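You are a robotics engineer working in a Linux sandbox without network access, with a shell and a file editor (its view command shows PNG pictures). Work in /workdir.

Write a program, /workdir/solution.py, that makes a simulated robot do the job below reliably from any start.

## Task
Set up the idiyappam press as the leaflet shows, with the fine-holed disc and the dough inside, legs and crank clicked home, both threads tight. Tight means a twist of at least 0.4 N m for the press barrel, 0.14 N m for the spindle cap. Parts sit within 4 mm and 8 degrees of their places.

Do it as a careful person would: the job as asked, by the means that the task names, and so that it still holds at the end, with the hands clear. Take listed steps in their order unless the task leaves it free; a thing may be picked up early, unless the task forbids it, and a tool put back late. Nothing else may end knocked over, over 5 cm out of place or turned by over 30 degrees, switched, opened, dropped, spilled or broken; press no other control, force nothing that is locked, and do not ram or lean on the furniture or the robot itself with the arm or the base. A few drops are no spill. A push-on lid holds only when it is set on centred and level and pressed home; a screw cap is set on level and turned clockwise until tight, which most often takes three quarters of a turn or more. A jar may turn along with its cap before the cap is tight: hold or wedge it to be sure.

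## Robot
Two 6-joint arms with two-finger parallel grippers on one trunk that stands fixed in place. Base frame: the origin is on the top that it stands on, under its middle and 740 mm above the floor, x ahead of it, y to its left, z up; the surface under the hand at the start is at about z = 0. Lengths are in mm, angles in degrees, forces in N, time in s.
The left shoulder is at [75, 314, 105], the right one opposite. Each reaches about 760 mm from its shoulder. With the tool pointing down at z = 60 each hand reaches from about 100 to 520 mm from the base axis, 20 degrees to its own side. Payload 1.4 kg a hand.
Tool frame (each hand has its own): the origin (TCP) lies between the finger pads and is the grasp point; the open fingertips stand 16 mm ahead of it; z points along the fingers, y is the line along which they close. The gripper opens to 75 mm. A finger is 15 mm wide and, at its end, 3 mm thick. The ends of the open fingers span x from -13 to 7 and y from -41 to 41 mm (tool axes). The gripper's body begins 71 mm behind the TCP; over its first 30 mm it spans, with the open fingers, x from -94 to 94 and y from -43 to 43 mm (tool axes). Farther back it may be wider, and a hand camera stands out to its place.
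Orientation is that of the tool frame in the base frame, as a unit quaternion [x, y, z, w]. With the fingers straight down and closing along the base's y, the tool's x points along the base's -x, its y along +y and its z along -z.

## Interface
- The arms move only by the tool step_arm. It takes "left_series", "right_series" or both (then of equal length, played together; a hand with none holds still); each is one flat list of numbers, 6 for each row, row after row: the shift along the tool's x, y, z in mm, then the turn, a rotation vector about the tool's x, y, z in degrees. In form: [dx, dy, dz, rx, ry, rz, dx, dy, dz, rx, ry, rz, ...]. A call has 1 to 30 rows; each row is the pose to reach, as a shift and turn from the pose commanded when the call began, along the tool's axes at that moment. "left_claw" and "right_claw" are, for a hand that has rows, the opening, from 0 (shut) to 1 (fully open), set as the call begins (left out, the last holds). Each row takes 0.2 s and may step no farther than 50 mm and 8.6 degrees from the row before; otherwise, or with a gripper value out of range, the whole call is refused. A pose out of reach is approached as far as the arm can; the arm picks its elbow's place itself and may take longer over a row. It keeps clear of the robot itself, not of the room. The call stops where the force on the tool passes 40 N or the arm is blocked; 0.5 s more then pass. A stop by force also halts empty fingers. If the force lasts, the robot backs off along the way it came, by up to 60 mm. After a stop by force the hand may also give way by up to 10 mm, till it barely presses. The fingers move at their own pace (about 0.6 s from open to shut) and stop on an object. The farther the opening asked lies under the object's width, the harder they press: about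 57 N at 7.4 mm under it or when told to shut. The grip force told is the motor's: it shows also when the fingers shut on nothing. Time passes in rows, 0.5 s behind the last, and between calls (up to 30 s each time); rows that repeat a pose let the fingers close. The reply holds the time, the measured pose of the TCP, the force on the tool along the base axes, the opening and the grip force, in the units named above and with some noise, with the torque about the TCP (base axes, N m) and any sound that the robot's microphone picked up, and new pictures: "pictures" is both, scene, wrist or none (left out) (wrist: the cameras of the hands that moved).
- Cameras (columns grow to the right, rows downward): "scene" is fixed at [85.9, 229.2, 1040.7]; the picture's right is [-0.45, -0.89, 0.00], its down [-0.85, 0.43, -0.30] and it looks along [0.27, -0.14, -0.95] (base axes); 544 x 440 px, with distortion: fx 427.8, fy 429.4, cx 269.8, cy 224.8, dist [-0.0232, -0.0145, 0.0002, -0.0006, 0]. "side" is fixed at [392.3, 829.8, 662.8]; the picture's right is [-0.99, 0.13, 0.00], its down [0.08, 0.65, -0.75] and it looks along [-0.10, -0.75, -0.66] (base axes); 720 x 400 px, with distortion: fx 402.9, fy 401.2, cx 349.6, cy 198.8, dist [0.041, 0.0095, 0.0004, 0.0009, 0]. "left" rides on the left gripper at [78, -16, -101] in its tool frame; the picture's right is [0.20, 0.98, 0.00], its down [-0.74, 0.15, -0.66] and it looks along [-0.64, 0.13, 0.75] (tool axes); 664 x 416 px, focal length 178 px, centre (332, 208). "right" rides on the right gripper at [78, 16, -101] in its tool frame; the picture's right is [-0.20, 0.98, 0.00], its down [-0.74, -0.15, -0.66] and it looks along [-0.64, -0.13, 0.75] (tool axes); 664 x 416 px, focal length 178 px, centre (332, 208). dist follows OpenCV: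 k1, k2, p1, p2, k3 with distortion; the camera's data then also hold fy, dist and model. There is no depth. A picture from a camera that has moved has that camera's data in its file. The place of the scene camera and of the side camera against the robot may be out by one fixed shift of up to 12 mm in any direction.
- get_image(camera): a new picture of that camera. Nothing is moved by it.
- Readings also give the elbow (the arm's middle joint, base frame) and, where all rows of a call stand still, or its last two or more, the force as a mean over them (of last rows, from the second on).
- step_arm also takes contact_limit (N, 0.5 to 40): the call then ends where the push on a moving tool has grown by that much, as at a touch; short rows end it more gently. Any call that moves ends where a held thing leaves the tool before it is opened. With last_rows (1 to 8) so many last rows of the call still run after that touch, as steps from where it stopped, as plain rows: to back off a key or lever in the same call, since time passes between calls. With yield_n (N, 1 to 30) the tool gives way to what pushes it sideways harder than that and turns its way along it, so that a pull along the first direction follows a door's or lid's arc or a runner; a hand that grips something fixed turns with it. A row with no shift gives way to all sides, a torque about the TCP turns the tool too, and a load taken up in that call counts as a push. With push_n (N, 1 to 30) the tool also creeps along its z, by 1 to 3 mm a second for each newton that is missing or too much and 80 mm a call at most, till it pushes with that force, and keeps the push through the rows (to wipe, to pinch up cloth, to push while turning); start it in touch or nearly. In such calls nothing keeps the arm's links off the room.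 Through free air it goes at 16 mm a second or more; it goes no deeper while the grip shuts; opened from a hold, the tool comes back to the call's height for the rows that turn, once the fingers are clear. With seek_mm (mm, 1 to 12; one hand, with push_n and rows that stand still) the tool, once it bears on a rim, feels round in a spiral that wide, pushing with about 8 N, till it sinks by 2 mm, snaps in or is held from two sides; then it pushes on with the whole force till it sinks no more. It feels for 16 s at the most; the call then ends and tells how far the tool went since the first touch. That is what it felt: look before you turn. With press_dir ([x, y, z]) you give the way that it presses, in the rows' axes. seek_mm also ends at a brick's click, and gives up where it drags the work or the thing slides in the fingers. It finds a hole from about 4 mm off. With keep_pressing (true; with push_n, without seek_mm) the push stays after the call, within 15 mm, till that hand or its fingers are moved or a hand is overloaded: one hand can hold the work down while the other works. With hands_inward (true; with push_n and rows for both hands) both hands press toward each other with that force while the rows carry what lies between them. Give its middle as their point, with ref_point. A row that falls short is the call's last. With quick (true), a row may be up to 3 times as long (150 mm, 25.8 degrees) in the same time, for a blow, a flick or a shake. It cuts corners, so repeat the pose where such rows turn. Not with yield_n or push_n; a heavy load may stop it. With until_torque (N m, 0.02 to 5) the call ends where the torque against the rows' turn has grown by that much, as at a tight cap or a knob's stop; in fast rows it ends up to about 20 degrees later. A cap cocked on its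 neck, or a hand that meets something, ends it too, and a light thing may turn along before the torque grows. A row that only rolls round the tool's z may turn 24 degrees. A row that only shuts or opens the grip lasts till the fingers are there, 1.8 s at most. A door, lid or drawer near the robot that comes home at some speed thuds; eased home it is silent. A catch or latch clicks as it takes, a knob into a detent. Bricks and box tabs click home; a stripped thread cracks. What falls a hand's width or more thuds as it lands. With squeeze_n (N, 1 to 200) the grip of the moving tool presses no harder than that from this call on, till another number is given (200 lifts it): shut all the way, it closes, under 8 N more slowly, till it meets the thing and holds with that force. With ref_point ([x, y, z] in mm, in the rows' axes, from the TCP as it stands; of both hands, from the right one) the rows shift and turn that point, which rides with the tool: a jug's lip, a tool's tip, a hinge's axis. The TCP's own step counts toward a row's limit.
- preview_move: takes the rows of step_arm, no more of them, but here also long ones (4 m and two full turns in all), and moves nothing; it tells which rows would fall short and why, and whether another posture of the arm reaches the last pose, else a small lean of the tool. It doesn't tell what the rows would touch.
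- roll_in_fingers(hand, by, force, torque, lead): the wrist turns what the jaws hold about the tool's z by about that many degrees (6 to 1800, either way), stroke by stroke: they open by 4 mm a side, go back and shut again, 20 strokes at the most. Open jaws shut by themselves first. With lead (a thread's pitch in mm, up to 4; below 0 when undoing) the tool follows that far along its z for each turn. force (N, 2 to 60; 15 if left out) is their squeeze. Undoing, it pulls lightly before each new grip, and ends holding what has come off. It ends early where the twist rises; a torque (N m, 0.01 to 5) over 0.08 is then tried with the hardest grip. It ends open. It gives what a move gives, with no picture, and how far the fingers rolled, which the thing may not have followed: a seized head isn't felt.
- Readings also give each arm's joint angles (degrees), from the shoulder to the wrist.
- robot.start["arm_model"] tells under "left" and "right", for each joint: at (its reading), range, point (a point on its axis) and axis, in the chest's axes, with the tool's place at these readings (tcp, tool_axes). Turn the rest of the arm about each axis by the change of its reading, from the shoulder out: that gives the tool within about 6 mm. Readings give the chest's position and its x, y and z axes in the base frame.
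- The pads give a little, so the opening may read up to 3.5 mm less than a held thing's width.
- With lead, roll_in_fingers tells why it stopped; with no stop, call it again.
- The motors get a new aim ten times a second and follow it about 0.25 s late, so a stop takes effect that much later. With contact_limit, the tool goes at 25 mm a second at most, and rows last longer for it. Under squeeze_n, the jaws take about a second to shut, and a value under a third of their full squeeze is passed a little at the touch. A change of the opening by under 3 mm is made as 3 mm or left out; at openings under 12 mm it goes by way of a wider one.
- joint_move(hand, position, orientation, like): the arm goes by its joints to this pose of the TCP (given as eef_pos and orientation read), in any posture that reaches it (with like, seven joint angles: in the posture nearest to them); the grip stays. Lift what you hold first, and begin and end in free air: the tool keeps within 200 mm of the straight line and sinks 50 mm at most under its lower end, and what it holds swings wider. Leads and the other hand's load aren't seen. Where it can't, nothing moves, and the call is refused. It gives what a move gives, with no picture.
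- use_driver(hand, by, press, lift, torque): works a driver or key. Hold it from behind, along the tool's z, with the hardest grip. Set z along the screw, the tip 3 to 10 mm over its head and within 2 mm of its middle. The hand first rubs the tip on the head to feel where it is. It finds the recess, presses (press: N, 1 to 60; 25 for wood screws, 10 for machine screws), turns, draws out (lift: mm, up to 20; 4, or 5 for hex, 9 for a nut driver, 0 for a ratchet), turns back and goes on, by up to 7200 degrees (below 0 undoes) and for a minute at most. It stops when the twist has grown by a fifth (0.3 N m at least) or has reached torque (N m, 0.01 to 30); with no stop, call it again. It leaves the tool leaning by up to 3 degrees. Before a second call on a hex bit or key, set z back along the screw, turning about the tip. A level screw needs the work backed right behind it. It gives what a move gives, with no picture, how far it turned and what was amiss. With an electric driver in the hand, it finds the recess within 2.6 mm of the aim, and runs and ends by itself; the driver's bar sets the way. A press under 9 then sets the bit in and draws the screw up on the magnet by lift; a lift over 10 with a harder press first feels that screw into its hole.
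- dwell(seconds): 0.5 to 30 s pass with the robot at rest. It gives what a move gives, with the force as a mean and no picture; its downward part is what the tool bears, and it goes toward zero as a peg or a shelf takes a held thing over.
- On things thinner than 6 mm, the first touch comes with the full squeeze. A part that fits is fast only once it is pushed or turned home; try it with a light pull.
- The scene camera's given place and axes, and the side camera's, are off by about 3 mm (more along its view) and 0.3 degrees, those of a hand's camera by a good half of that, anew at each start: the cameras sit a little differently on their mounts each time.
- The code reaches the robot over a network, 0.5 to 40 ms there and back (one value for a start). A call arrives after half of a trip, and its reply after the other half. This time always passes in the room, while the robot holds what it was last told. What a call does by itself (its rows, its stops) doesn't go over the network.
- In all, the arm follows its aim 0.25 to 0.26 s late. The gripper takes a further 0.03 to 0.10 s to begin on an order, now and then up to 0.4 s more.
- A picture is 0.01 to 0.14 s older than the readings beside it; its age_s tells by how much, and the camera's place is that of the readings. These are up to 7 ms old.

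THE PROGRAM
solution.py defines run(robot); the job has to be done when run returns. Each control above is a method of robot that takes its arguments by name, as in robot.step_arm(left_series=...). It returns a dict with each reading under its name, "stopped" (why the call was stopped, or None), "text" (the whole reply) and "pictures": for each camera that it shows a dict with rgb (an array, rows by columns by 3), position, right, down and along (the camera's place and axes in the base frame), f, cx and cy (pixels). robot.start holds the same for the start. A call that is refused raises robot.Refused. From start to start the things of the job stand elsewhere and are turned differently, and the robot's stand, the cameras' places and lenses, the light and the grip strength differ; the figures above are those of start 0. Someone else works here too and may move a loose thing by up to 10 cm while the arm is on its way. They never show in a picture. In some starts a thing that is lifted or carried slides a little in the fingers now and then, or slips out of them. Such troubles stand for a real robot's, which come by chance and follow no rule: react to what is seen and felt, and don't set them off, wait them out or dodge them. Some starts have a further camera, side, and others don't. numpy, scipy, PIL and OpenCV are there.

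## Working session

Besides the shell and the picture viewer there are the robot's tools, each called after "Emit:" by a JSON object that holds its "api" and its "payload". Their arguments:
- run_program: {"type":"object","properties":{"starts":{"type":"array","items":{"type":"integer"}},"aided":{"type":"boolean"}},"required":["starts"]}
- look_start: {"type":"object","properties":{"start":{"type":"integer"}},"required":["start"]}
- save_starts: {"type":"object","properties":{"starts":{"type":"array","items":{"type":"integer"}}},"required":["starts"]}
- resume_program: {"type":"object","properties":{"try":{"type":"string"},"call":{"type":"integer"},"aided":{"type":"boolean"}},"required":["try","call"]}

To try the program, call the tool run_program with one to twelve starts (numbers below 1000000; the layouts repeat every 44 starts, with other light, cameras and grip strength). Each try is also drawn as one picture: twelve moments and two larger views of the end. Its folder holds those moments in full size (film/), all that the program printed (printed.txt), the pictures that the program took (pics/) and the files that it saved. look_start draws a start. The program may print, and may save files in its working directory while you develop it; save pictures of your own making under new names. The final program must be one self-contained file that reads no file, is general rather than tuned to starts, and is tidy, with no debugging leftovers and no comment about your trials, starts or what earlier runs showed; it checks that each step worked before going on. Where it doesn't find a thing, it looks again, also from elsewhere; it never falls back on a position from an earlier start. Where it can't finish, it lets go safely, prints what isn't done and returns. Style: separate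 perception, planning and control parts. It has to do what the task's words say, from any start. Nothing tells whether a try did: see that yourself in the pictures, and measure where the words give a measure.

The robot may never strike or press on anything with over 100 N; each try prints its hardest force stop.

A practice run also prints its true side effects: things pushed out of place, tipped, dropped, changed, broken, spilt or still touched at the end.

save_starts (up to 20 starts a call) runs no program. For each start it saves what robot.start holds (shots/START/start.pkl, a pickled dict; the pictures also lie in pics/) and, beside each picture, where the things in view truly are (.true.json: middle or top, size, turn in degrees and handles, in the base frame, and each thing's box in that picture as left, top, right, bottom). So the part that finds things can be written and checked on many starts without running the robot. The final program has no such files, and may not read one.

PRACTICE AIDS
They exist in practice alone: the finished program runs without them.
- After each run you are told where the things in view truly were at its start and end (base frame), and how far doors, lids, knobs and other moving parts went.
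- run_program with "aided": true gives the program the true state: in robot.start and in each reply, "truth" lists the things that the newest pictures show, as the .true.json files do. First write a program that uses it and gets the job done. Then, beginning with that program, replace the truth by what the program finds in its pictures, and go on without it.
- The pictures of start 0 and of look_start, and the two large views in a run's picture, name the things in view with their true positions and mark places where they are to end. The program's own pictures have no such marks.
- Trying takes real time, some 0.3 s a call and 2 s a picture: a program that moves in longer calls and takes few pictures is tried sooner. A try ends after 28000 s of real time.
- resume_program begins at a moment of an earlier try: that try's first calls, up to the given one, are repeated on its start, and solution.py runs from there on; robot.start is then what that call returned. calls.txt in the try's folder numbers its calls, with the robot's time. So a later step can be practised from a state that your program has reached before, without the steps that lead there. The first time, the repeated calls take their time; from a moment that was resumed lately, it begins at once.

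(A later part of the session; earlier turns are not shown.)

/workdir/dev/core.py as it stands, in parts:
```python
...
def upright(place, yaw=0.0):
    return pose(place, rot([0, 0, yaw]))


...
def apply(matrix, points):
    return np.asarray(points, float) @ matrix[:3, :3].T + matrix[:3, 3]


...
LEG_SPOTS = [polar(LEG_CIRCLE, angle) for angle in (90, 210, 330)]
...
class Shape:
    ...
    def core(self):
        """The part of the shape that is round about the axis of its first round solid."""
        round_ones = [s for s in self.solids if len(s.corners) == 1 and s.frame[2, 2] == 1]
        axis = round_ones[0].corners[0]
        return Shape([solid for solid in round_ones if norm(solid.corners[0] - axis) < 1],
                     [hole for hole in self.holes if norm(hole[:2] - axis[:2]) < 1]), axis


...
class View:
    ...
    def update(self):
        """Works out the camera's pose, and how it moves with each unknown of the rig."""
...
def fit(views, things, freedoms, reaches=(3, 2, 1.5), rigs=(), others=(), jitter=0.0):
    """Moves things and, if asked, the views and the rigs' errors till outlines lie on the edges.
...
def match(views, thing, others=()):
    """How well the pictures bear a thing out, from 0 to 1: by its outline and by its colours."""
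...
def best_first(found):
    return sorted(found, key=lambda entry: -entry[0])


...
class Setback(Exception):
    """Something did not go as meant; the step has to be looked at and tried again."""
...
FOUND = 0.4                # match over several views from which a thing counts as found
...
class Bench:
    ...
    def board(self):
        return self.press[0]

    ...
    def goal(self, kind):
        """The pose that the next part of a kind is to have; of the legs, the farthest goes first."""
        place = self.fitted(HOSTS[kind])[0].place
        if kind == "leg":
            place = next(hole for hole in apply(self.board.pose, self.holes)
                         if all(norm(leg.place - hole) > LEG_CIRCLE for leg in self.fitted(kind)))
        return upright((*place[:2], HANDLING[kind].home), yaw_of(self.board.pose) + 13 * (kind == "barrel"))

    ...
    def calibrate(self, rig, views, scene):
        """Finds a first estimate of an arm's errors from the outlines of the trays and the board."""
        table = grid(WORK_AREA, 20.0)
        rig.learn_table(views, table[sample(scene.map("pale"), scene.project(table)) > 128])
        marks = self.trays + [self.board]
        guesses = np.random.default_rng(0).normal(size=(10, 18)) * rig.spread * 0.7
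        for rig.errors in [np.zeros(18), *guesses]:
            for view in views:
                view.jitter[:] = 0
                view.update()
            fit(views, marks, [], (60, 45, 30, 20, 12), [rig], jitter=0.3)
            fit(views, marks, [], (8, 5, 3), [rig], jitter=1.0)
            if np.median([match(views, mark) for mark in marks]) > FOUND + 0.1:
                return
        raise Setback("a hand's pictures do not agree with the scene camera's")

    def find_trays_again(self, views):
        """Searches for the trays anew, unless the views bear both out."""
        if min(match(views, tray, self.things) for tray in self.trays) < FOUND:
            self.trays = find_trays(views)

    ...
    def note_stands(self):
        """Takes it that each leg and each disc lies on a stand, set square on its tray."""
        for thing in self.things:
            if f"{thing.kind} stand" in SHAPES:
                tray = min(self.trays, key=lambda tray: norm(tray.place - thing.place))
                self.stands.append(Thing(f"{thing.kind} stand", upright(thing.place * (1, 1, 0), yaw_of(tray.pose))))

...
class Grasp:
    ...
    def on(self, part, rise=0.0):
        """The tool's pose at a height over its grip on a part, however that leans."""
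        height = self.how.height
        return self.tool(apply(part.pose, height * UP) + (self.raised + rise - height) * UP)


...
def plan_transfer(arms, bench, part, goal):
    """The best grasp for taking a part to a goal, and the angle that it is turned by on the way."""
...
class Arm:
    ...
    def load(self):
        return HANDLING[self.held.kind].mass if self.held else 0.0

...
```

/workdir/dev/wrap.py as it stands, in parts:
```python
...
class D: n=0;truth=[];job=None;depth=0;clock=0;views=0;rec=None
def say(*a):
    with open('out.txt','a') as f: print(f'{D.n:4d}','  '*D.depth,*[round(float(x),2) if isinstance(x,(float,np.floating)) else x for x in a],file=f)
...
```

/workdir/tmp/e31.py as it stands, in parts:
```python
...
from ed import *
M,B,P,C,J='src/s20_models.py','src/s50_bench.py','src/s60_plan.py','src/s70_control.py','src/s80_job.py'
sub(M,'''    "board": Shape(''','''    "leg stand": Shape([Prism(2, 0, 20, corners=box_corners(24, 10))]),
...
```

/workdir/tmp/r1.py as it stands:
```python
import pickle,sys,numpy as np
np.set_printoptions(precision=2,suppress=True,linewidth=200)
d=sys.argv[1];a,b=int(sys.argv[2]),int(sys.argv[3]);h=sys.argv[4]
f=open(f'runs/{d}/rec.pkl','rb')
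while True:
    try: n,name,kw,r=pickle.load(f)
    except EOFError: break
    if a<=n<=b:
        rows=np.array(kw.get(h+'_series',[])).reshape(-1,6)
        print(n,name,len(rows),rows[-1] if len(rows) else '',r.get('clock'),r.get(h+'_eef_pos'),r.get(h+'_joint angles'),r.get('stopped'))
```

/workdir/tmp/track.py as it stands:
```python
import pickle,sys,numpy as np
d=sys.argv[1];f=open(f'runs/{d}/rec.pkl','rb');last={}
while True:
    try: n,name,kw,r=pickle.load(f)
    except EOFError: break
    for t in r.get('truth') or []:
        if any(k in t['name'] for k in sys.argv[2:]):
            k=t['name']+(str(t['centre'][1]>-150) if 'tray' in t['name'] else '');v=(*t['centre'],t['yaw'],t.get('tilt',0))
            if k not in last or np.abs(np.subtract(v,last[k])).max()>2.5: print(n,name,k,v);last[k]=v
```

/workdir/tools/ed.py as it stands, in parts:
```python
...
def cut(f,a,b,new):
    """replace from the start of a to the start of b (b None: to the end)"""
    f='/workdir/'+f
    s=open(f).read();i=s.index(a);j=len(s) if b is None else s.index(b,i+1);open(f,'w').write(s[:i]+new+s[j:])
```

View /workdir/tmp/a.png

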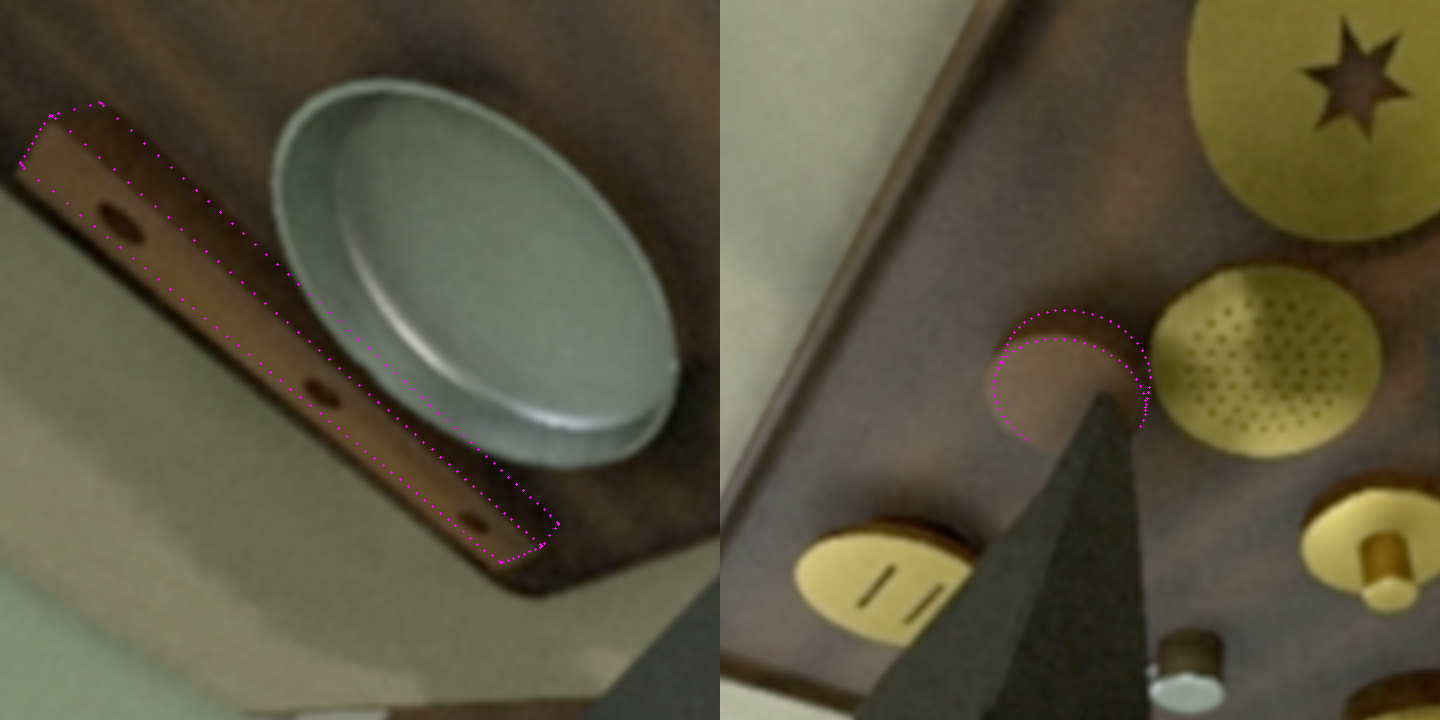

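```bash
cd /workdir && export OMP_NUM_THREADS=1 && cat > tmp/e32.py <<'EOF'
import sys;sys.path.insert(0,'tools')
from ed import *
B='src/s50_bench.py'
cut(B,'''        guesses = np.random''','''    def find_trays_again''','''
        def trial(guess):
            rig.errors = guess.copy()
            for view in views:
                view.jitter[:] = 0
                view.update()
            fit(views, marks, [], (60, 45, 30, 20, 12), [rig], jitter=0.3)
            fit(views, marks, [], (8, 5, 3), [rig], jitter=1.0)
            return np.median([match(views, mark) for mark in marks])

        tried = []
        for guess in [np.zeros(18), *np.random.default_rng(0).normal(size=(10, 18)) * rig.spread * 0.7]:
            tried.append((trial(guess), guess))
            if tried[-1][0] > FOUND + 0.1:
                return
        if trial(best_first(tried)[0][1]) < FOUND:
            raise Setback("a hand's pictures do not agree with the scene camera's")

''')
EOF
python tmp/e32.py && python tools/build.py dev/wrap.py dev/drop.py && sed -i 's/^def say(\*a):/def say(*a):/' dev/wrap.py && python - <<'EOF'
import sys;sys.path.insert(0,'/workdir/tools')
from dv import *
# planner sanity on saved state
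import core,types
m=types.ModuleType('solution');m.__dict__.update(core.__dict__)
class U(pickle.Unpickler):
    def find_class(s,mod,name):
        return getattr(core,name) if hasattr(core,name) and mod not in('numpy','collections','builtins') and not mod.startswith('numpy') else super().find_class(mod,name)
for d in('030_start142','030_start97','030_start52','030_start184'):
    n,j,_=U(open(f'/workdir/runs/{d}/step0.pkl','rb')).load();b=j.bench
    b.stands=[];b.misses=[];b.holes=sorted(LEG_SPOTS,key=lambda s:-apply(b.board.pose,s)[0]);b.note_stands();st=b.stands
    n,j,_=U(open(f'/workdir/runs/{d}/step5.pkl','rb')).load();b=j.bench;b.stands=st;b.misses=[]
    disc=[t for t in b.loose if t.kind=='disc'][0];t0=time.time()
    g,turn=plan_transfer(j.arms,b,disc,b.goal('disc'));print(d,g.arm.name,g.heading,g.tilt,g.raised,turn,time.time()-t0,len(st))
    if '142' in d:
        disc.pose=upright((274.5,-352,4))
        for k in range(3):
            g,turn=plan_transfer(j.arms,b,disc,b.goal('disc'));print(' flat',g.arm.name,g.heading,g.tilt,g.raised,turn);b.misses.append(g.on(disc))
EOF
```

```text
030_start142 right -22.925665792269097 4 0.0 55.09205015059865 0.09223389625549316 6
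 flat right -103.62699485989154 19 5.0 135.7933792182211
 flat right -103.62699485989154 19 5.0 135.7933792182211
 flat right -103.62699485989154 19 5.0 135.7933792182211
030_start97 right -20.817538909970917 4 0.0 58.807259987508985 0.10143709182739258 6
030_start52 right 29.444014767440365 22 0.0 21.935345758681194 0.6052472591400146 6
030_start184 right 26.95988677781653 22 0.0 23.161397240922696 0.5634901523590088 6
```

Emit:
{"api": "run_program", "payload": {"starts": [142,144,184,103,176,178,181,187], "aided": true}}

```text
start 142: the program ran to its end; ended at 997 s after 490 calls; force stops 0; side effects: none; picture: runs/032_start142/film.png
truly, at the start (base frame, mm): round press board middle [323.0, -145.0, 10.0], turned -90.0 degrees; noodle dish middle [294.0, 252.0, 14.0], turned -92.0 degrees; three-cornered bracket middle [293.0, 99.0, 15.0], turned -92.0 degrees; fine-holed disc middle [244.0, -385.0, 16.0], turned -97.0 degrees; rice dough roll middle [344.0, -310.0, 31.0], turned -97.0 degrees; brass piston middle [329.0, -386.0, 16.0], turned -97.0 degrees; press leg middle [432.0, 267.0, 54.0], turned -92.0 degrees; press leg middle [430.0, 212.0, 54.0], turned -92.0 degrees; press leg middle [428.0, 157.0, 54.0], turned -92.0 degrees; press barrel middle [425.0, -344.0, 44.0], turned -97.0 degrees; spindle cap middle [411.0, -457.0, 39.0], turned -97.0 degrees; press crank middle [316.0, -493.0, 23.0], turned -97.0 degrees; dark tray middle [330.0, 165.0, 10.0], turned -92.0 degrees; star-holed disc middle [254.0, -306.0, 16.0], turned -97.0 degrees; dark tray middle [331.0, -417.0, 7.0], turned -97.0 degrees; press leaflet middle [603.0, -166.0, 133.0], turned -91.0 degrees
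truly, at the end (base frame, mm): round press board middle [323.0, -145.0, 10.0], turned -90.0 degrees; noodle dish middle [324.0, -146.0, 30.0], turned -79.0 degrees; three-cornered bracket middle [338.0, -145.0, 101.0], turned -89.0 degrees; fine-holed disc middle [303.0, -300.0, 6.0], turned -169.0 degrees; rice dough roll middle [349.0, -317.0, 31.0], turned -95.0 degrees; brass piston middle [326.0, -399.0, 16.0], turned -97.0 degrees; press leg middle [292.0, -199.0, 54.0], turned -150.0 degrees; press leg middle [292.0, -91.0, 54.0], turned -139.0 degrees; press leg middle [385.0, -145.0, 54.0], turned -125.0 degrees; press barrel middle [422.0, -353.0, 44.0], turned -96.0 degrees; spindle cap middle [408.0, -470.0, 39.0], turned -97.0 degrees; press crank middle [312.0, -503.0, 23.0], turned -99.0 degrees; slotted disc middle [231.0, -476.0, 16.0], turned -97.0 degrees; dark tray middle [330.0, -422.0, 7.0], turned -99.0 degrees; star-holed disc middle [250.0, -321.0, 16.0], turned -97.0 degrees
DROP 149 dish [356.8 167.  144.3]
Setback (set in the dish): dropped on purpose
DROP 247 disc [ 318.7 -291.4  133.8]
Setback (set in the disc): dropped on purpose
TIPPED 277 fine-holed disc [299.0, -290.0, 6.0] 180
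Setback (set in the disc): the fingers do not hold the disc
TIPPED 324 fine-holed disc [292.0, -297.0, 6.0] 180
Setback (set in the disc): the fingers do not hold the disc
TIPPED 373 fine-holed disc [303.0, -300.0, 6.0] 180
Setback (set in the disc): no arm can bring the disc to its place
TIPPED 397 fine-holed disc [303.0, -300.0, 6.0] 180
Setback (set in the disc): no arm can bring the disc to its place
TIPPED 424 fine-holed disc [303.0, -300.0, 6.0] 180
Setback (set in the disc): no arm can bring the disc to its place
TIPPED 455 fine-holed disc [303.0, -300.0, 6.0] 180
Setback (set in the disc): no arm can bring the disc to its place
TIPPED 490 fine-holed disc [303.0, -300.0, 6.0] 180
Setback (set in the disc): no arm can bring the disc to its place
Not done: set in the disc, set in the barrel, screw the barrel tight, set in the dough, set in the piston, set in the cap, screw the cap tight, set in the crank

start 144: the program ran to its end; ended at 1397 s after 769 calls; force stops 0; side effects: none; picture: runs/032_start144/film.png
truly, at the start (base frame, mm): round press board middle [319.0, -146.0, 10.0], turned -90.0 degrees; noodle dish middle [319.0, 211.0, 14.0], turned -92.0 degrees; three-cornered bracket middle [319.0, 58.0, 15.0], turned -92.0 degrees; fine-holed disc middle [240.0, -385.0, 16.0], turned -93.0 degrees; rice dough roll middle [334.0, -301.0, 31.0], turned -93.0 degrees; brass piston middle [325.0, -379.0, 16.0], turned -93.0 degrees; press leg middle [457.0, 226.0, 54.0], turned -92.0 degrees; press leg middle [456.0, 171.0, 54.0], turned -92.0 degrees; press leg middle [454.0, 116.0, 54.0], turned -92.0 degrees; press barrel middle [418.0, -330.0, 44.0], turned -93.0 degrees; spindle cap middle [412.0, -443.0, 39.0],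 turned -93.0 degrees; press crank middle [320.0, -486.0, 23.0], turned -93.0 degrees; dark tray middle [328.0, -409.0, 7.0], turned -93.0 degrees; star-holed disc middle [244.0, -305.0, 16.0], turned -93.0 degrees; dark tray middle [356.0, 124.0, 10.0], turned -92.0 degrees; press leaflet middle [616.0, -152.0, 133.0], turned -91.0 degrees
truly, at the end (base frame, mm): round press board middle [318.0, -146.0, 10.0], turned -93.0 degrees; noodle dish middle [319.0, -147.0, 30.0], turned -76.0 degrees; three-cornered bracket middle [333.0, -147.0, 101.0], turned -94.0 degrees; fine-holed disc middle [318.0, -146.0, 97.0], turned -41.0 degrees; rice dough roll middle [316.0, -147.0, 126.0], turned -62.0 degrees; brass piston middle [318.0, -146.0, 165.0], turned -46.0 degrees; press leg middle [283.0, -198.0, 54.0], turned -150.0 degrees; press leg middle [290.0, -90.0, 54.0], turned -137.0 degrees; press leg middle [379.0, -149.0, 54.0], turned -140.0 degrees; press barrel middle [315.0, -167.0, 139.0], turned -96.0 degrees; spindle cap middle [317.0, -146.0, 204.0], turned -40.0 degrees; press crank middle [341.0, -159.0, 246.0], turned -29.0 degrees; slotted disc middle [235.0, -465.0, 16.0], turned -93.0 degrees; dark tray middle [328.0, -409.0, 7.0], turned -93.0 degrees; star-holed disc middle [243.0, -305.0, 16.0], turned -93.0 degrees
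Setback (set in the dish): the dish is not where it was
DROP 466 piston [ 340.  -356.4   78.2]
Setback (set in the piston): dropped on purpose
DROP 531 cap [ 427.7 -364.9  102.5]
Setback (set in the cap): dropped on purpose
The press is set up.

start 184: the program ran to its end; ended at 827 s after 370 calls; force stops 0; side effects: none; picture: runs/032_start184/film.png
truly, at the start (base frame, mm): round press board middle [364.0, 67.0, 10.0], turned -100.0 degrees; noodle dish middle [278.0, 442.0, 14.0], turned -91.0 degrees; three-cornered bracket middle [281.0, 289.0, 15.0], turned -91.0 degrees; fine-holed disc middle [274.0, -188.0, 16.0], turned -91.0 degrees; rice dough roll middle [366.0, -102.0, 31.0], turned -91.0 degrees; brass piston middle [359.0, -180.0, 16.0], turned -91.0 degrees; press leg middle [417.0, 459.0, 54.0], turned -91.0 degrees; press leg middle [416.0, 404.0, 54.0], turned -91.0 degrees; press leg middle [415.0, 349.0, 54.0], turned -91.0 degrees; press barrel middle [450.0, -128.0, 44.0], turned -91.0 degrees; spindle cap middle [448.0, -241.0, 39.0], turned -91.0 degrees; press crank middle [357.0, -287.0, 23.0], turned -91.0 degrees; dark tray middle [317.0, 356.0, 10.0], turned -91.0 degrees; dark tray middle [363.0, -210.0, 7.0], turned -91.0 degrees; slotted disc middle [272.0, -268.0, 16.0], turned -91.0 degrees; star-holed disc middle [275.0, -108.0, 16.0], turned -91.0 degrees
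truly, at the end (base frame, mm): round press board middle [363.0, 67.0, 10.0], turned -100.0 degrees; noodle dish middle [278.0, 442.0, 14.0], turned -91.0 degrees; three-cornered bracket middle [281.0, 289.0, 15.0], turned -91.0 degrees; fine-holed disc middle [274.0, -188.0, 16.0], turned -91.0 degrees; rice dough roll middle [366.0, -102.0, 31.0], turned -91.0 degrees; brass piston middle [359.0, -180.0, 16.0], turned -91.0 degrees; press leg middle [342.0, 125.0, 54.0], turned -148.0 degrees; press leg middle [424.0, 56.0, 54.0], turned -142.0 degrees; press leg middle [512.0, 118.0, 8.0], turned 179.0 degrees; press barrel middle [450.0, -128.0, 44.0], turned -91.0 degrees; spindle cap middle [448.0, -241.0, 39.0], turned -91.0 degrees; press crank middle [357.0, -287.0, 23.0], turned -91.0 degrees; dark tray middle [317.0, 356.0, 10.0], turned -91.0 degrees; slotted disc middle [272.0, -268.0, 16.0], turned -91.0 degrees
DROP 61 leg [450.5 150.   50.9]
Setback (set in leg 1): dropped on purpose
Setback (set in leg 3): the leg is not to be found
TIPPED 179 press leg [512.0, 118.0, 8.0] 92
Setback (set in leg 3): no arm can stand the leg up
TIPPED 212 press leg [512.0, 118.0, 8.0] 92
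Setback (set in leg 3): no arm can stand the leg up
TIPPED 249 press leg [512.0, 118.0, 8.0] 92
Setback (set in leg 3): no arm can stand the leg up
TIPPED 272 press leg [512.0, 118.0, 8.0] 92
Setback (set in leg 3): no arm can stand the leg up
TIPPED 300 press leg [512.0, 118.0, 8.0] 92
Setback (set in leg 3): no arm can stand the leg up
TIPPED 333 press leg [512.0, 118.0, 8.0] 92
Setback (set in leg 3): no arm can stand the leg up
TIPPED 370 press leg [512.0, 118.0, 8.0] 92
Setback (set in leg 3): no arm can stand the leg up
Not done: set in leg 3, set in the dish, set in the bracket, set in the disc, set in the barrel, screw the barrel tight, set in the dough, set in the piston, set in the cap, screw the cap tight, set in the crank

start 103: the program ran to its end; ended at 960 s after 380 calls; force stops 0; side effects: none; picture: runs/032_start103/film.png
truly, at the start (base frame, mm): round press board middle [305.0, 164.0, 10.0], turned -84.0 degrees; noodle dish middle [280.0, 542.0, 14.0], turned -78.0 degrees; three-cornered bracket middle [318.0, 394.0, 15.0], turned -78.0 degrees; fine-holed disc middle [249.0, -81.0, 16.0], turned -97.0 degrees; rice dough roll middle [350.0, -5.0, 31.0], turned -97.0 degrees; brass piston middle [335.0, -81.0, 16.0], turned -97.0 degrees; press leg middle [410.0, 592.0, 54.0], turned -78.0 degrees; press leg middle [422.0, 538.0, 54.0], turned -78.0 degrees; press leg middle [434.0, 484.0, 54.0], turned -78.0 degrees; press barrel middle [431.0, -40.0, 44.0], turned -97.0 degrees; spindle cap middle [417.0, -152.0, 39.0], turned -97.0 degrees; press crank middle [321.0, -188.0, 23.0], turned -97.0 degrees; dark tray middle [337.0, 468.0, 10.0], turned -78.0 degrees; dark tray middle [336.0, -112.0, 7.0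], turned -97.0 degrees; slotted disc middle [239.0, -160.0, 16.0], turned -97.0 degrees; press leaflet middle [615.0, 170.0, 133.0], turned -90.0 degrees
truly, at the end (base frame, mm): round press board middle [304.0, 164.0, 10.0], turned -85.0 degrees; noodle dish middle [280.0, 542.0, 14.0], turned -78.0 degrees; three-cornered bracket middle [318.0, 394.0, 15.0], turned -78.0 degrees; fine-holed disc middle [249.0, -81.0, 16.0], turned -97.0 degrees; rice dough roll middle [350.0, -5.0, 31.0], turned -97.0 degrees; brass piston middle [335.0, -81.0, 16.0], turned -97.0 degrees; press leg middle [510.0, 188.0, 8.0], turned 12.0 degrees; press leg middle [365.0, 169.0, 54.0], turned -134.0 degrees; press leg middle [278.0, 107.0, 54.0], turned -145.0 degrees; press barrel middle [431.0, -40.0, 44.0], turned -97.0 degrees; spindle cap middle [417.0, -152.0, 39.0], turned -97.0 degrees; press crank middle [321.0, -188.0, 23.0], turned -97.0 degrees; dark tray middle [337.0, 468.0, 10.0], turned -78.0 degrees
DROP 62 leg [418.4 212.8  54.8]
Setback (set in leg 1): dropped on purpose
TIPPED 94 press leg [510.0, 188.0, 8.0] 92
Setback (set in leg 3): the leg is not to be found
TIPPED 186 press leg [510.0, 188.0, 8.0] 92
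Setback (set in leg 3): no arm can stand the leg up
TIPPED 219 press leg [510.0, 188.0, 8.0] 92
Setback (set in leg 3): no arm can stand the leg up
TIPPED 256 press leg [510.0, 188.0, 8.0] 92
Setback (set in leg 3): no arm can stand the leg up
TIPPED 281 press leg [510.0, 188.0, 8.0] 92
Setback (set in leg 3): no arm can stand the leg up
TIPPED 310 press leg [510.0, 188.0, 8.0] 92
Setback (set in leg 3): no arm can stand the leg up
TIPPED 343 press leg [510.0, 188.0, 8.0] 92
Setback (set in leg 3): no arm can stand the leg up
TIPPED 380 press leg [510.0, 188.0, 8.0] 92
Setback (set in leg 3): no arm can stand the leg up
Not done: set in leg 3, set in the dish, set in the bracket, set in the disc, set in the barrel, screw the barrel tight, set in the dough, set in the piston, set in the cap, screw the cap tight, set in the crank

start 176: the program ran to its end; ended at 896 s after 446 calls; force stops 0; side effects: none; picture: runs/032_start176/film.png
truly, at the start (base frame, mm): round press board middle [360.0, 74.0, 10.0], turned -86.0 degrees; noodle dish middle [302.0, 459.0, 14.0], turned -96.0 degrees; three-cornered bracket middle [291.0, 306.0, 15.0], turned -96.0 degrees; fine-holed disc middle [254.0, -168.0, 16.0], turned -98.0 degrees; rice dough roll middle [355.0, -92.0, 31.0], turned -98.0 degrees; brass piston middle [339.0, -169.0, 16.0], turned -98.0 degrees; press leg middle [441.0, 464.0, 54.0], turned -96.0 degrees; press leg middle [435.0, 410.0, 54.0], turned -96.0 degrees; press leg middle [430.0, 355.0, 54.0], turned -96.0 degrees; press barrel middle [436.0, -128.0, 44.0], turned -98.0 degrees; spindle cap middle [420.0, -241.0, 39.0], turned -98.0 degrees; press crank middle [325.0, -275.0, 23.0], turned -98.0 degrees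; dark tray middle [340.0, -199.0, 7.0], turned -98.0 degrees; slotted disc middle [243.0, -247.0, 16.0], turned -98.0 degrees; dark tray middle [333.0, 370.0, 10.0], turned -96.0 degrees; star-holed disc middle [264.0, -88.0, 16.0], turned -98.0 degrees
truly, at the end (base frame, mm): round press board middle [360.0, 74.0, 10.0], turned -86.0 degrees; noodle dish middle [362.0, 73.0, 30.0], turned -147.0 degrees; three-cornered bracket middle [375.0, 75.0, 101.0], turned -86.0 degrees; fine-holed disc middle [315.0, -72.0, 6.0], turned -48.0 degrees; rice dough roll middle [354.0, -94.0, 31.0], turned -98.0 degrees; brass piston middle [339.0, -170.0, 16.0], turned -98.0 degrees; press leg middle [325.0, 125.0, 54.0], turned -153.0 degrees; press leg middle [332.0, 18.0, 54.0], turned -158.0 degrees; press leg middle [422.0, 78.0, 54.0], turned -136.0 degrees; press barrel middle [436.0, -128.0, 44.0], turned -98.0 degrees; spindle cap middle [420.0, -241.0, 39.0], turned -98.0 degrees; press crank middle [325.0, -276.0, 23.0], turned -98.0 degrees; slotted disc middle [243.0, -248.0, 16.0], turned -98.0 degrees; dark tray middle [333.0, 370.0, 10.0], turned -96.0 degrees
Setback (set in the disc): the fingers miss the disc
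TIPPED 228 fine-holed disc [278.0, -175.0, 13.0] 17
DROP 238 disc [294.2 -88.8 123.6]
Setback (set in the disc): dropped on purpose
TIPPED 274 fine-holed disc [309.0, -71.0, 12.0] 15
Setback (set in the disc): the fingers do not hold the disc
Setback (set in the disc): the disc is not to be found
Setback (set in the disc): the disc is not to be found
Setback (set in the disc): the disc is not to be found
Setback (set in the disc): the disc is not to be found
Setback (set in the disc): the disc is not to be found
Not done: set in the disc, set in the barrel, screw the barrel tight, set in the dough, set in the piston, set in the cap, screw the cap tight, set in the crank

start 178: the program ran to its end; ended at 1241 s after 732 calls; force stops 0; side effects: none; picture: runs/032_start178/film.png
truly, at the start (base frame, mm): round press board middle [331.0, 168.0, 10.0], turned -96.0 degrees; noodle dish middle [295.0, 528.0, 14.0], turned -85.0 degrees; three-cornered bracket middle [315.0, 376.0, 15.0], turned -85.0 degrees; fine-holed disc middle [244.0, -91.0, 16.0], turned -84.0 degrees; rice dough roll middle [325.0, 6.0, 31.0], turned -84.0 degrees; brass piston middle [328.0, -73.0, 16.0], turned -84.0 degrees; press leg middle [430.0, 561.0, 54.0], turned -85.0 degrees; press leg middle [435.0, 506.0, 54.0], turned -85.0 degrees; press leg middle [441.0, 451.0, 54.0], turned -85.0 degrees; press barrel middle [412.0, -10.0, 44.0], turned -84.0 degrees; spindle cap middle [423.0, -123.0, 39.0], turned -84.0 degrees; press crank middle [338.0, -179.0, 23.0], turned -84.0 degrees; slotted disc middle [252.0, -171.0, 16.0], turned -84.0 degrees; dark tray middle [335.0, -102.0, 7.0], turned -84.0 degrees; dark tray middle [343.0, 447.0, 10.0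], turned -85.0 degrees; star-holed disc middle [236.0, -11.0, 16.0], turned -84.0 degrees
truly, at the end (base frame, mm): round press board middle [329.0, 170.0, 10.0], turned -100.0 degrees; noodle dish middle [328.0, 171.0, 30.0], turned -159.0 degrees; three-cornered bracket middle [344.0, 167.0, 101.0], turned -100.0 degrees; fine-holed disc middle [329.0, 170.0, 97.0], turned -96.0 degrees; rice dough roll middle [329.0, 169.0, 126.0], turned -80.0 degrees; brass piston middle [329.0, 171.0, 165.0], turned -42.0 degrees; press leg middle [390.0, 160.0, 54.0], turned -162.0 degrees; press leg middle [308.0, 228.0, 54.0], turned -150.0 degrees; press leg middle [289.0, 122.0, 54.0], turned -149.0 degrees; press barrel middle [324.0, 150.0, 139.0], turned -105.0 degrees; spindle cap middle [329.0, 170.0, 204.0], turned -77.0 degrees; press crank middle [325.0, 143.0, 246.0], turned -99.0 degrees; dark tray middle [343.0, 447.0, 10.0], turned -85.0 degrees; slotted disc middle [252.0, -171.0, 16.0], turned -84.0 degrees
DROP 176 bracket [291.8 372.2  43.2]
Setback (set in the bracket): dropped on purpose
DROP 444 dough [330.4  13.5  65.7]
Setback (set in the dough): dropped on purpose
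The press is set up.

start 181: the program ran to its end; ended at 1427 s after 807 calls; force stops 0; side effects: none; picture: runs/032_start181/film.png
truly, at the start (base frame, mm): round press board middle [328.0, -125.0, 10.0], turned -107.0 degrees; noodle dish middle [280.0, 266.0, 14.0], turned -101.0 degrees; three-cornered bracket middle [257.0, 115.0, 15.0], turned -101.0 degrees; fine-holed disc middle [268.0, -385.0, 16.0], turned -87.0 degrees; rice dough roll middle [352.0, -292.0, 31.0], turned -87.0 degrees; brass piston middle [352.0, -371.0, 16.0], turned -87.0 degrees; press leg middle [419.0, 260.0, 54.0], turned -101.0 degrees; press leg middle [409.0, 206.0, 54.0], turned -101.0 degrees; press leg middle [399.0, 152.0, 54.0], turned -101.0 degrees; press barrel middle [439.0, -312.0, 44.0], turned -87.0 degrees; spindle cap middle [445.0, -425.0, 39.0], turned -87.0 degrees; press crank middle [358.0, -478.0, 23.0], turned -87.0 degrees; dark tray middle [359.0, -400.0, 7.0], turned -87.0 degrees; star-holed disc middle [263.0, -306.0, 16.0], turned -87.0 degrees; dark tray middle [304.0, 175.0, 10.0], turned -101.0 degrees; slotted disc middle [272.0, -465.0, 16.0], turned -87.0 degrees
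truly, at the end (base frame, mm): round press board middle [328.0, -127.0, 10.0], turned -114.0 degrees; noodle dish middle [327.0, -126.0, 30.0], turned 144.0 degrees; three-cornered bracket middle [342.0, -134.0, 101.0], turned -115.0 degrees; fine-holed disc middle [328.0, -126.0, 97.0], turned -39.0 degrees; rice dough roll middle [329.0, -127.0, 126.0], turned -60.0 degrees; brass piston middle [328.0, -126.0, 165.0], turned -45.0 degrees; press leg middle [278.0, -163.0, 54.0], turned -169.0 degrees; press leg middle [385.0, -152.0, 54.0], turned -146.0 degrees; press leg middle [322.0, -65.0, 54.0], turned -140.0 degrees; press barrel middle [318.0, -146.0, 139.0], turned -118.0 degrees; spindle cap middle [328.0, -127.0, 204.0], turned -37.0 degrees; press crank middle [317.0, -152.0, 246.0], turned -115.0 degrees; slotted disc middle [272.0, -465.0, 16.0], turned -87.0 degrees; star-holed disc middle [263.0, -306.0, 16.0], turned -87.0 degrees; dark tray middle [359.0, -400.0, 7.0], turned -87.0 degrees
DROP 59 leg [418.4  98.7  62.9]
Setback (set in leg 1): dropped on purpose
Setback (set in the cap): stopped in row 5 (right hand): the held thing left the tool; the commanded pose is now the measured one
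SLID? 569 cap [-0.  -0.6 -4.5] 2
DROP 745 crank [ 380.9 -414.4   82. ]
Setback (set in the crank): dropped on purpose
The press is set up.

start 187: the program ran to its end; ended at 1747 s after 923 calls; force stops 0; side effects: none; picture: runs/032_start187/film.png
truly, at the start (base frame, mm): round press board middle [308.0, 152.0, 10.0], turned -95.0 degrees; noodle dish middle [317.0, 532.0, 14.0], turned -99.0 degrees; three-cornered bracket middle [297.0, 381.0, 15.0], turned -99.0 degrees; fine-holed disc middle [276.0, -89.0, 16.0], turned -91.0 degrees; rice dough roll middle [367.0, -2.0, 31.0], turned -91.0 degrees; brass piston middle [361.0, -80.0, 16.0], turned -91.0 degrees; press leg middle [456.0, 530.0, 54.0], turned -99.0 degrees; press leg middle [447.0, 475.0, 54.0], turned -99.0 degrees; press leg middle [438.0, 421.0, 54.0], turned -99.0 degrees; press barrel middle [452.0, -27.0, 44.0], turned -91.0 degrees; spindle cap middle [450.0, -141.0, 39.0], turned -91.0 degrees; press crank middle [359.0, -187.0, 23.0], turned -91.0 degrees; slotted disc middle [274.0, -169.0, 16.0], turned -91.0 degrees; dark tray middle [365.0, -110.0, 7.0], turned -91.0 degrees; dark tray middle [342.0, 442.0, 10.0], turned -99.0 degrees; star-holed disc middle [277.0, -9.0, 16.0], turned -91.0 degrees
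truly, at the end (base frame, mm): round press board middle [342.0, 217.0, 10.0], turned -72.0 degrees; noodle dish middle [341.0, 223.0, 30.0], turned -149.0 degrees; three-cornered bracket middle [357.0, 221.0, 101.0], turned -72.0 degrees; fine-holed disc middle [342.0, 216.0, 97.0], turned -67.0 degrees; rice dough roll middle [341.0, 215.0, 126.0], turned -66.0 degrees; brass piston middle [342.0, 215.0, 165.0], turned -45.0 degrees; press leg middle [329.0, 156.0, 54.0], turned -150.0 degrees; press leg middle [295.0, 258.0, 54.0], turned -110.0 degrees; press leg middle [401.0, 236.0, 54.0], turned -105.0 degrees; press barrel middle [348.0, 195.0, 139.0], turned -74.0 degrees; spindle cap middle [342.0, 216.0, 204.0], turned -63.0 degrees; press crank middle [351.0, 190.0, 246.0], turned -71.0 degrees; dark tray middle [342.0, 465.0, 10.0], turned -99.0 degrees; slotted disc middle [274.0, -169.0, 16.0], turned -91.0 degrees
DROP 187 bracket [302.1 350.2 151.8]
Setback (set in the bracket): dropped on purpose
TIPPED 218 three-cornered bracket [316.0, 343.0, 18.0] 6
SLID? 229 bracket [-0.8 -0.5 -8.3] 7
SLID? 232 bracket [-0.7 -0.8 -6.5] 6
Setback (set in the dough): the dough is not where it was
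DROP 533 cap [309.7 156.6 227.6]
Setback (set in the cap): dropped on purpose
Setback (set in the crank): stopped in row 6 (left hand): the held thing left the tool; the commanded pose is now the measured one
TIPPED 770 press crank [365.0, -178.0, 14.0] 90
Setback (set in the crank): the crank had fallen over
TIPPED 830 press crank [150.0, 100.0, 10.0] 90
Setback (set in the crank): the crank had fallen over
The press is set up.
```

```bash
cd /workdir && export OMP_NUM_THREADS=1; grep -A14 -m1 "STEP 5 disc" runs/032_start176/out.txt | cut -c1-200; python tmp/track.py 032_start176 fine-holed | head -12; for s in 144 178 181 187; do grep -A9 -m1 "STEP 5 disc" runs/032_start$s/out.txt | grep -E "travel|fingers|z 15" | cut -c1-160; done; python tmp/track.py 032_start187 board "noodle" | head -30
```

```text
 182  === STEP 5 disc clock 300.0 cpu 73.1
 183  travel left [ 253.1 -180.3   60.5] -38 16 gap 61.9
 185  sight_part 0.85 disc@[ 252.9 -180.2   14.2] err[ -1.1 -12.2   0.2] yaw-0.0 tilt 0.0/0 trim [ 0.1  1.2 -1.4  2.1 -0.8  0.4]
 186  approach z 37.72 miss [ 1.2 -0.3 -4.6] [ 0.2  0.2 -0.2] F [ 4.2 -9.4  1. ] gap 61.9
 187  approach z 25.72 miss [ 0.1 -0.2  1.2] [-0.5 -0.  -0.3] F [ 3.1 -7.9  1. ] gap 61.9
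 189  sight_part 0.84 disc@[ 252.9 -180.2   14.1] err[ -1.1 -12.2   0.1] yaw-0.0 tilt 0.0/0 trim [-1.4  1.4 -1.6  1.6 -2.7 -0.4]
 190  approach z 20.64 miss [-0.1 -0.6  1.5] [ 0.  -0.2 -0.2] F [-1.5  2.8  0.7] gap 61.9
 191  approach z 15.64 miss [ 2.  -1.6  3. ] [-0.4 -0.3  0. ] F [  4.8 -10.9   1.8] gap 61.9
 192  approach z 15.64 miss [-0.1 -0.6 -2.8] [ 0.1 -0.3 -0.1] F [-0.8  3.9  0.8] gap 61.9
 193  approach z 15.64 miss [-0.5  0.2 -2.7] [ 0.3 -0.3 -0.2] F [-0.7  3.4 -0.4] gap 61.9
 194  approach z 15.64 miss [ 0.6 -1.   6.9] [-0.6 -0.5 -0.1] F [ 1.8 -6.2  0.1] gap 61.9
 195  fingers 0 -> 2.9
 195  !!! SETBACK the fingers miss the disc
 196  press 0.0 hd -38.41 lag -0.06 miss [-1.2 -0.  -0.5] z 45.92 F [-0.9  0.9 -1. ] M 0.02 gap 2.9
 197  fingers 17.9 -> 18.0
1 joint_move fine-holed disc (254.0, -168.0, 16.0, -98.0, 0)
195 step_arm fine-holed disc (255.0, -188.0, 30.0, -63.0, 85)
197 step_arm fine-holed disc (265.0, -189.0, 27.0, -140.0, 70)
198 step_arm fine-holed disc (278.0, -175.0, 13.0, -109.0, 17)
237 step_arm fine-holed disc (277.0, -175.0, 53.0, -109.0, 18)
238 step_arm fine-holed disc (294.0, -76.0, 126.0, -66.0, 9)
239 step_arm fine-holed disc (309.0, -71.0, 12.0, -62.0, 15)
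282 step_arm fine-holed disc (310.0, -71.0, 12.0, -59.0, 14)
283 step_arm fine-holed disc (315.0, -72.0, 6.0, -48.0, 0)
 235  travel right [ 233.8 -387.3   60.5] -27 4 gap 61.9
 241  approach z 15.04 miss [-1.  -0.7 -0.4] [ 0.3 -0.1 -0.4] F [0.8 0.2 1.7] gap 61.9
 242  fingers 0 -> 45.8
 244  travel right [ 313.9 -148.1  132. ] 30 4 gap 45.8
 231  travel left [240.1 -92.3  60.5] -20 4 gap 61.9
 237  approach z 15.15 miss [ 1.4 -1.1  1.2] [-0.4 -0.1  0.3] F [ 0.9 -2.2  1.8] gap 61.9
 238  approach z 15.15 miss [ 0.5 -0.8 -0.6] [-0.1  0.1  0.3] F [0.3 1.3 1.5] gap 61.9
 239  fingers 0 -> 45.8
 269  travel right [ 265.2 -394.2   60.5] -25 4 gap 61.8
 275  approach z 15.13 miss [0.1 0.3 0.3] [ 0.   0.1 -0.1] F [0.3 0.  1.5] gap 61.8
 276  fingers 0 -> 45.8
 278  travel right [ 325.8 -134.3  132.2] 32 4 gap 45.8
 242  travel left [277.8 -84.5  60.5] -30 4 gap 61.9
 248  approach z 15.18 miss [-1.   1.4 -3.7] [ 0.4 -0.1 -0.3] F [ 1.3 -1.7  1.2] gap 61.9
 249  approach z 15.18 miss [-0.9 -0.6 -0.7] [-0.2 -0.3 -0.3] F [ 3.6 -3.2 -1.9] gap 61.9
 250  fingers 0 -> 45.9
1 joint_move round press board (308.0, 152.0, 10.0, -95.0, 0)
1 joint_move noodle dish (317.0, 532.0, 14.0, -99.0, 0)
152 step_arm noodle dish (315.0, 533.0, 50.0, -98.0, 2)
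153 step_arm noodle dish (310.0, 153.0, 124.0, -170.0, 2)
155 step_arm noodle dish (307.0, 154.0, 120.0, -171.0, 1)
156 step_arm noodle dish (306.0, 153.0, 116.0, -172.0, 0)
158 step_arm noodle dish (306.0, 152.0, 111.0, -172.0, 0)
159 step_arm noodle dish (307.0, 152.0, 105.0, -172.0, 0)
160 step_arm noodle dish (306.0, 153.0, 98.0, -172.0, 0)
161 step_arm noodle dish (307.0, 153.0, 94.0, -172.0, 0)
162 step_arm noodle dish (307.0, 153.0, 88.0, -172.0, 0)
163 step_arm noodle dish (307.0, 152.0, 81.0, -172.0, 1)
164 step_arm noodle dish (307.0, 152.0, 76.0, -172.0, 0)
165 step_arm noodle dish (307.0, 152.0, 72.0, -172.0, 0)
166 step_arm noodle dish (307.0, 153.0, 64.0, -172.0, 0)
167 step_arm noodle dish (308.0, 153.0, 58.0, -172.0, 0)
168 step_arm noodle dish (307.0, 152.0, 53.0, -172.0, 0)
169 step_arm noodle dish (308.0, 152.0, 47.0, -172.0, 0)
170 step_arm noodle dish (308.0, 152.0, 41.0, -172.0, 0)
171 step_arm noodle dish (307.0, 152.0, 36.0, -172.0, 0)
172 step_arm noodle dish (307.0, 152.0, 30.0, -172.0, 1)
857 step_arm round press board (342.0, 217.0, 10.0, -72.0, 0)
857 step_arm noodle dish (341.0, 223.0, 30.0, -149.0, 0)
```

```bash
cd /workdir && export OMP_NUM_THREADS=1 && awk '$1>=828 && $1<=862' runs/032_start187/out.txt | cut -c1-200 | grep -v "travel.*gap 75.0$" ; python tmp/r1.py 032_start187 855 858 right;python tmp/r1.py 032_start176 186 194 left
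```

```text
 829  travel right [ 123.  -530.2  223.8] -77 19 gap 74.5
 830  stock cpu 435.22 missing {}
 830  NEW board@[308.  155.2  -0. ] err[ 2.   4.2 -0. ] yaw0.6 tilt 0.0/0
 830  TIPPED press crank [150.0, 100.0, 10.0] 90 [-2.0, 22.0]
 830  === STEP 12 crank clock 1537.6 cpu 435.22
 832  travel left [180.9 104.5  55.6] -101 42 gap 34.7
 833  sight_part 0.59 crank@[121.4  89.9  10.3] err[ -2.  -14.8  12.3] yaw0.2 tilt 90.0/90 trim [-2.9  3.4 -0.5 -1.6  0.1 -0.3]
 834  approach z 32.57 miss [-0.5 -0.8  1.4] [ 0.3  0.3 -0.2] F [0.5 0.7 1.2] gap 34.7
 835  approach z 20.57 miss [-0.2 -0.3  1.5] [ 0.2 -0.1 -0.1] F [0.1 0.1 1.8] gap 34.7
 836  sight_part 0.61 crank@[121.7  89.   10.5] err[ -1.8 -15.7  12.5] yaw1.0 tilt 90.0/90 trim [-0.5  6.8 -2.5 -1.6  1.9  0.8]
 837  approach z 15.74 miss [-0.9 -0.1 -0. ] [-0.  -0.1 -0.3] F [0.1 1.2 1.8] gap 34.7
 838  approach z 10.74 miss [-1.   0.5  0. ] [-0.1 -0.2 -0.3] F [-0.6 -0.8  2.6] gap 34.7
 839  fingers 0 -> 17.3
 840  PUT DOWN [161.7  84.7   2.2] 12.0
 841  travel left [200.2  46.4  71. ] -140 -36 gap 17.3
 842  sight_part 0.71 tray@[343.8 446.9   0. ] err[-21.2 556.9   0. ] yaw-8.3 tilt 0.0/0 | tray@[ 367.9 -105.6   -0. ] err[ 2.9  4.4 -0. ] yaw0.2 tilt 0.0/0 trim [-0.8  3.1 -3.7 -0.7  1.3 -1.2]
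 843  approach z 42.17 miss [-0.7 -0.4  0.3] [ 0.6  0.  -0.4] F [ 0.2  3.3 -1.1] gap 17.3
 844  approach z 37.17 miss [-0.3 -1.1 -1.1] [-0.1 -0.3 -0.3] F [-0.8 -0.7 -1. ] gap 17.3
 845  approach z 32.17 miss [ 0.2 -0.7 -0.2] [-0.2 -0.3 -0.3] F [-1.5  0.2  0.9] gap 17.3
 846  approach z 27.17 miss [-0.3  0.7 -1.3] [ 0.2 -0.2 -0.2] F [-1.2  2.   0.2] gap 17.3
 847  approach z 22.17 miss [-0.1 -0.5 -0.3] [-0.  -0.3 -0.2] F [-0.5  0.2  1.1] gap 17.3
 848  approach z 17.17 miss [-0.2 -0.1 -0.7] [-0.1 -0.3 -0.2] F [-1.  -0.2  0.4] gap 17.3
 849  approach z 12.17 miss [ 0.6 -0.2 -0.4] [-0.  -0.3 -0.2] F [ 0.  -0.6  1.4] gap 17.3
 850  approach z 5.17 miss [-0.4 -0.5 -0.2] [ 0.  -0.3 -0.3] F [ 1.3 -0.7  1.1] gap 17.3
 851  approach z 2.17 miss [ 0.7 -0.4  1.7] [ 0.9 -0.5 -0.4] F [-0.7  4.7  0.8] gap 17.3
 852  approach z 0.17 miss [ 1.1 -0.2  3.6] [ 0.8 -1.  -0.9] F [ 1.3 -4.1 -0.4] gap 17.3
 853  press 0.0 hd -141.11 lag -0.15 miss [-0.8  0.  -0.1] z 3.76 F [ 0.5 -0.1 -0.8] M -0.04 gap 17.3
 854  fingers 40 -> 40.5
 855  !!! SETBACK the crank had fallen over
 858  travel left [114.2 547.  226.8] 77 20 gap 40.5
 858  LOOK AGAIN 8
 859  travel left [244.8 527.6 165. ] -19 28 gap 75.1
 861  travel left [256.4 418.1 165. ] 31 28 gap 75.1
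855 step_arm 0  1585.4 [112.1, -546.2, 240.0] [-78.0, -9.9, 0.0, 86.9, 80.3, 90.0, -0.2] None
856 step_arm 0  1586.9 [112.1, -546.2, 240.0] [-78.0, -9.9, 0.0, 86.9, 80.3, 90.0, -0.2] None
857 step_arm 0  1594.6 [112.0, -546.0, 239.9] [-78.1, -10.0, 0.0, 87.0, 80.3, 90.0, -0.2] None
858 step_arm 0  1597.0 [112.0, -546.0, 239.9] [-78.1, -10.0, 0.0, 87.0, 80.3, 90.0, -0.2] None
186 step_arm 4 [-1.23  1.31 15.14  0.64 -1.48 -0.52] 307.0 [259.0, -153.0, 46.0] [65.9, 55.4, 0.0, 40.2, 73.3, 95.5, 26.0] None
187 step_arm 3 [ 6.28 -7.2   9.53  0.26 -0.05  0.92] 308.2 [255.7, -153.6, 39.6] [66.3, 53.5, 0.0, 45.3, 69.4, 95.4, 26.0] None
188 step_arm 4 [0. 0. 0. 0. 0. 0.] 309.5 [255.6, -153.6, 39.6] [66.3, 53.5, 0.0, 45.3, 69.4, 95.4, 26.0] None
189 get_image 0  None None None None
190 step_arm 4 [ 3.88  9.53 19.47 -1.31  2.21 -0.75] 311.1 [258.1, -152.6, 34.5] [66.0, 54.2, 0.0, 45.2, 69.4, 95.6, 26.1] None
191 step_arm 3 [-4.81 -1.36 -9.1   1.05 -2.15 -0.24] 312.2 [260.2, -153.8, 31.3] [65.8, 53.9, 0.0, 46.3, 67.9, 95.5, 26.1] None
192 step_arm 4 [11.37 -5.35 17.81 -0.86  2.17  1.15] 313.6 [255.7, -153.8, 25.3] [66.3, 54.0, 0.0, 47.6, 67.1, 95.7, 26.1] None
193 step_arm 2 [-0.54  0.16 -3.91 -0.02  0.04  0.  ] 314.5 [255.2, -152.9, 25.4] [66.4, 54.0, 0.0, 47.6, 67.3, 95.7, 26.1] None
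194 step_arm 4 [-10.71   4.9  -20.94   1.02  -2.45  -1.06] 315.9 [258.7, -153.0, 35.2] [66.0, 53.2, 0.0, 46.8, 67.9, 95.6, 26.1] None
```

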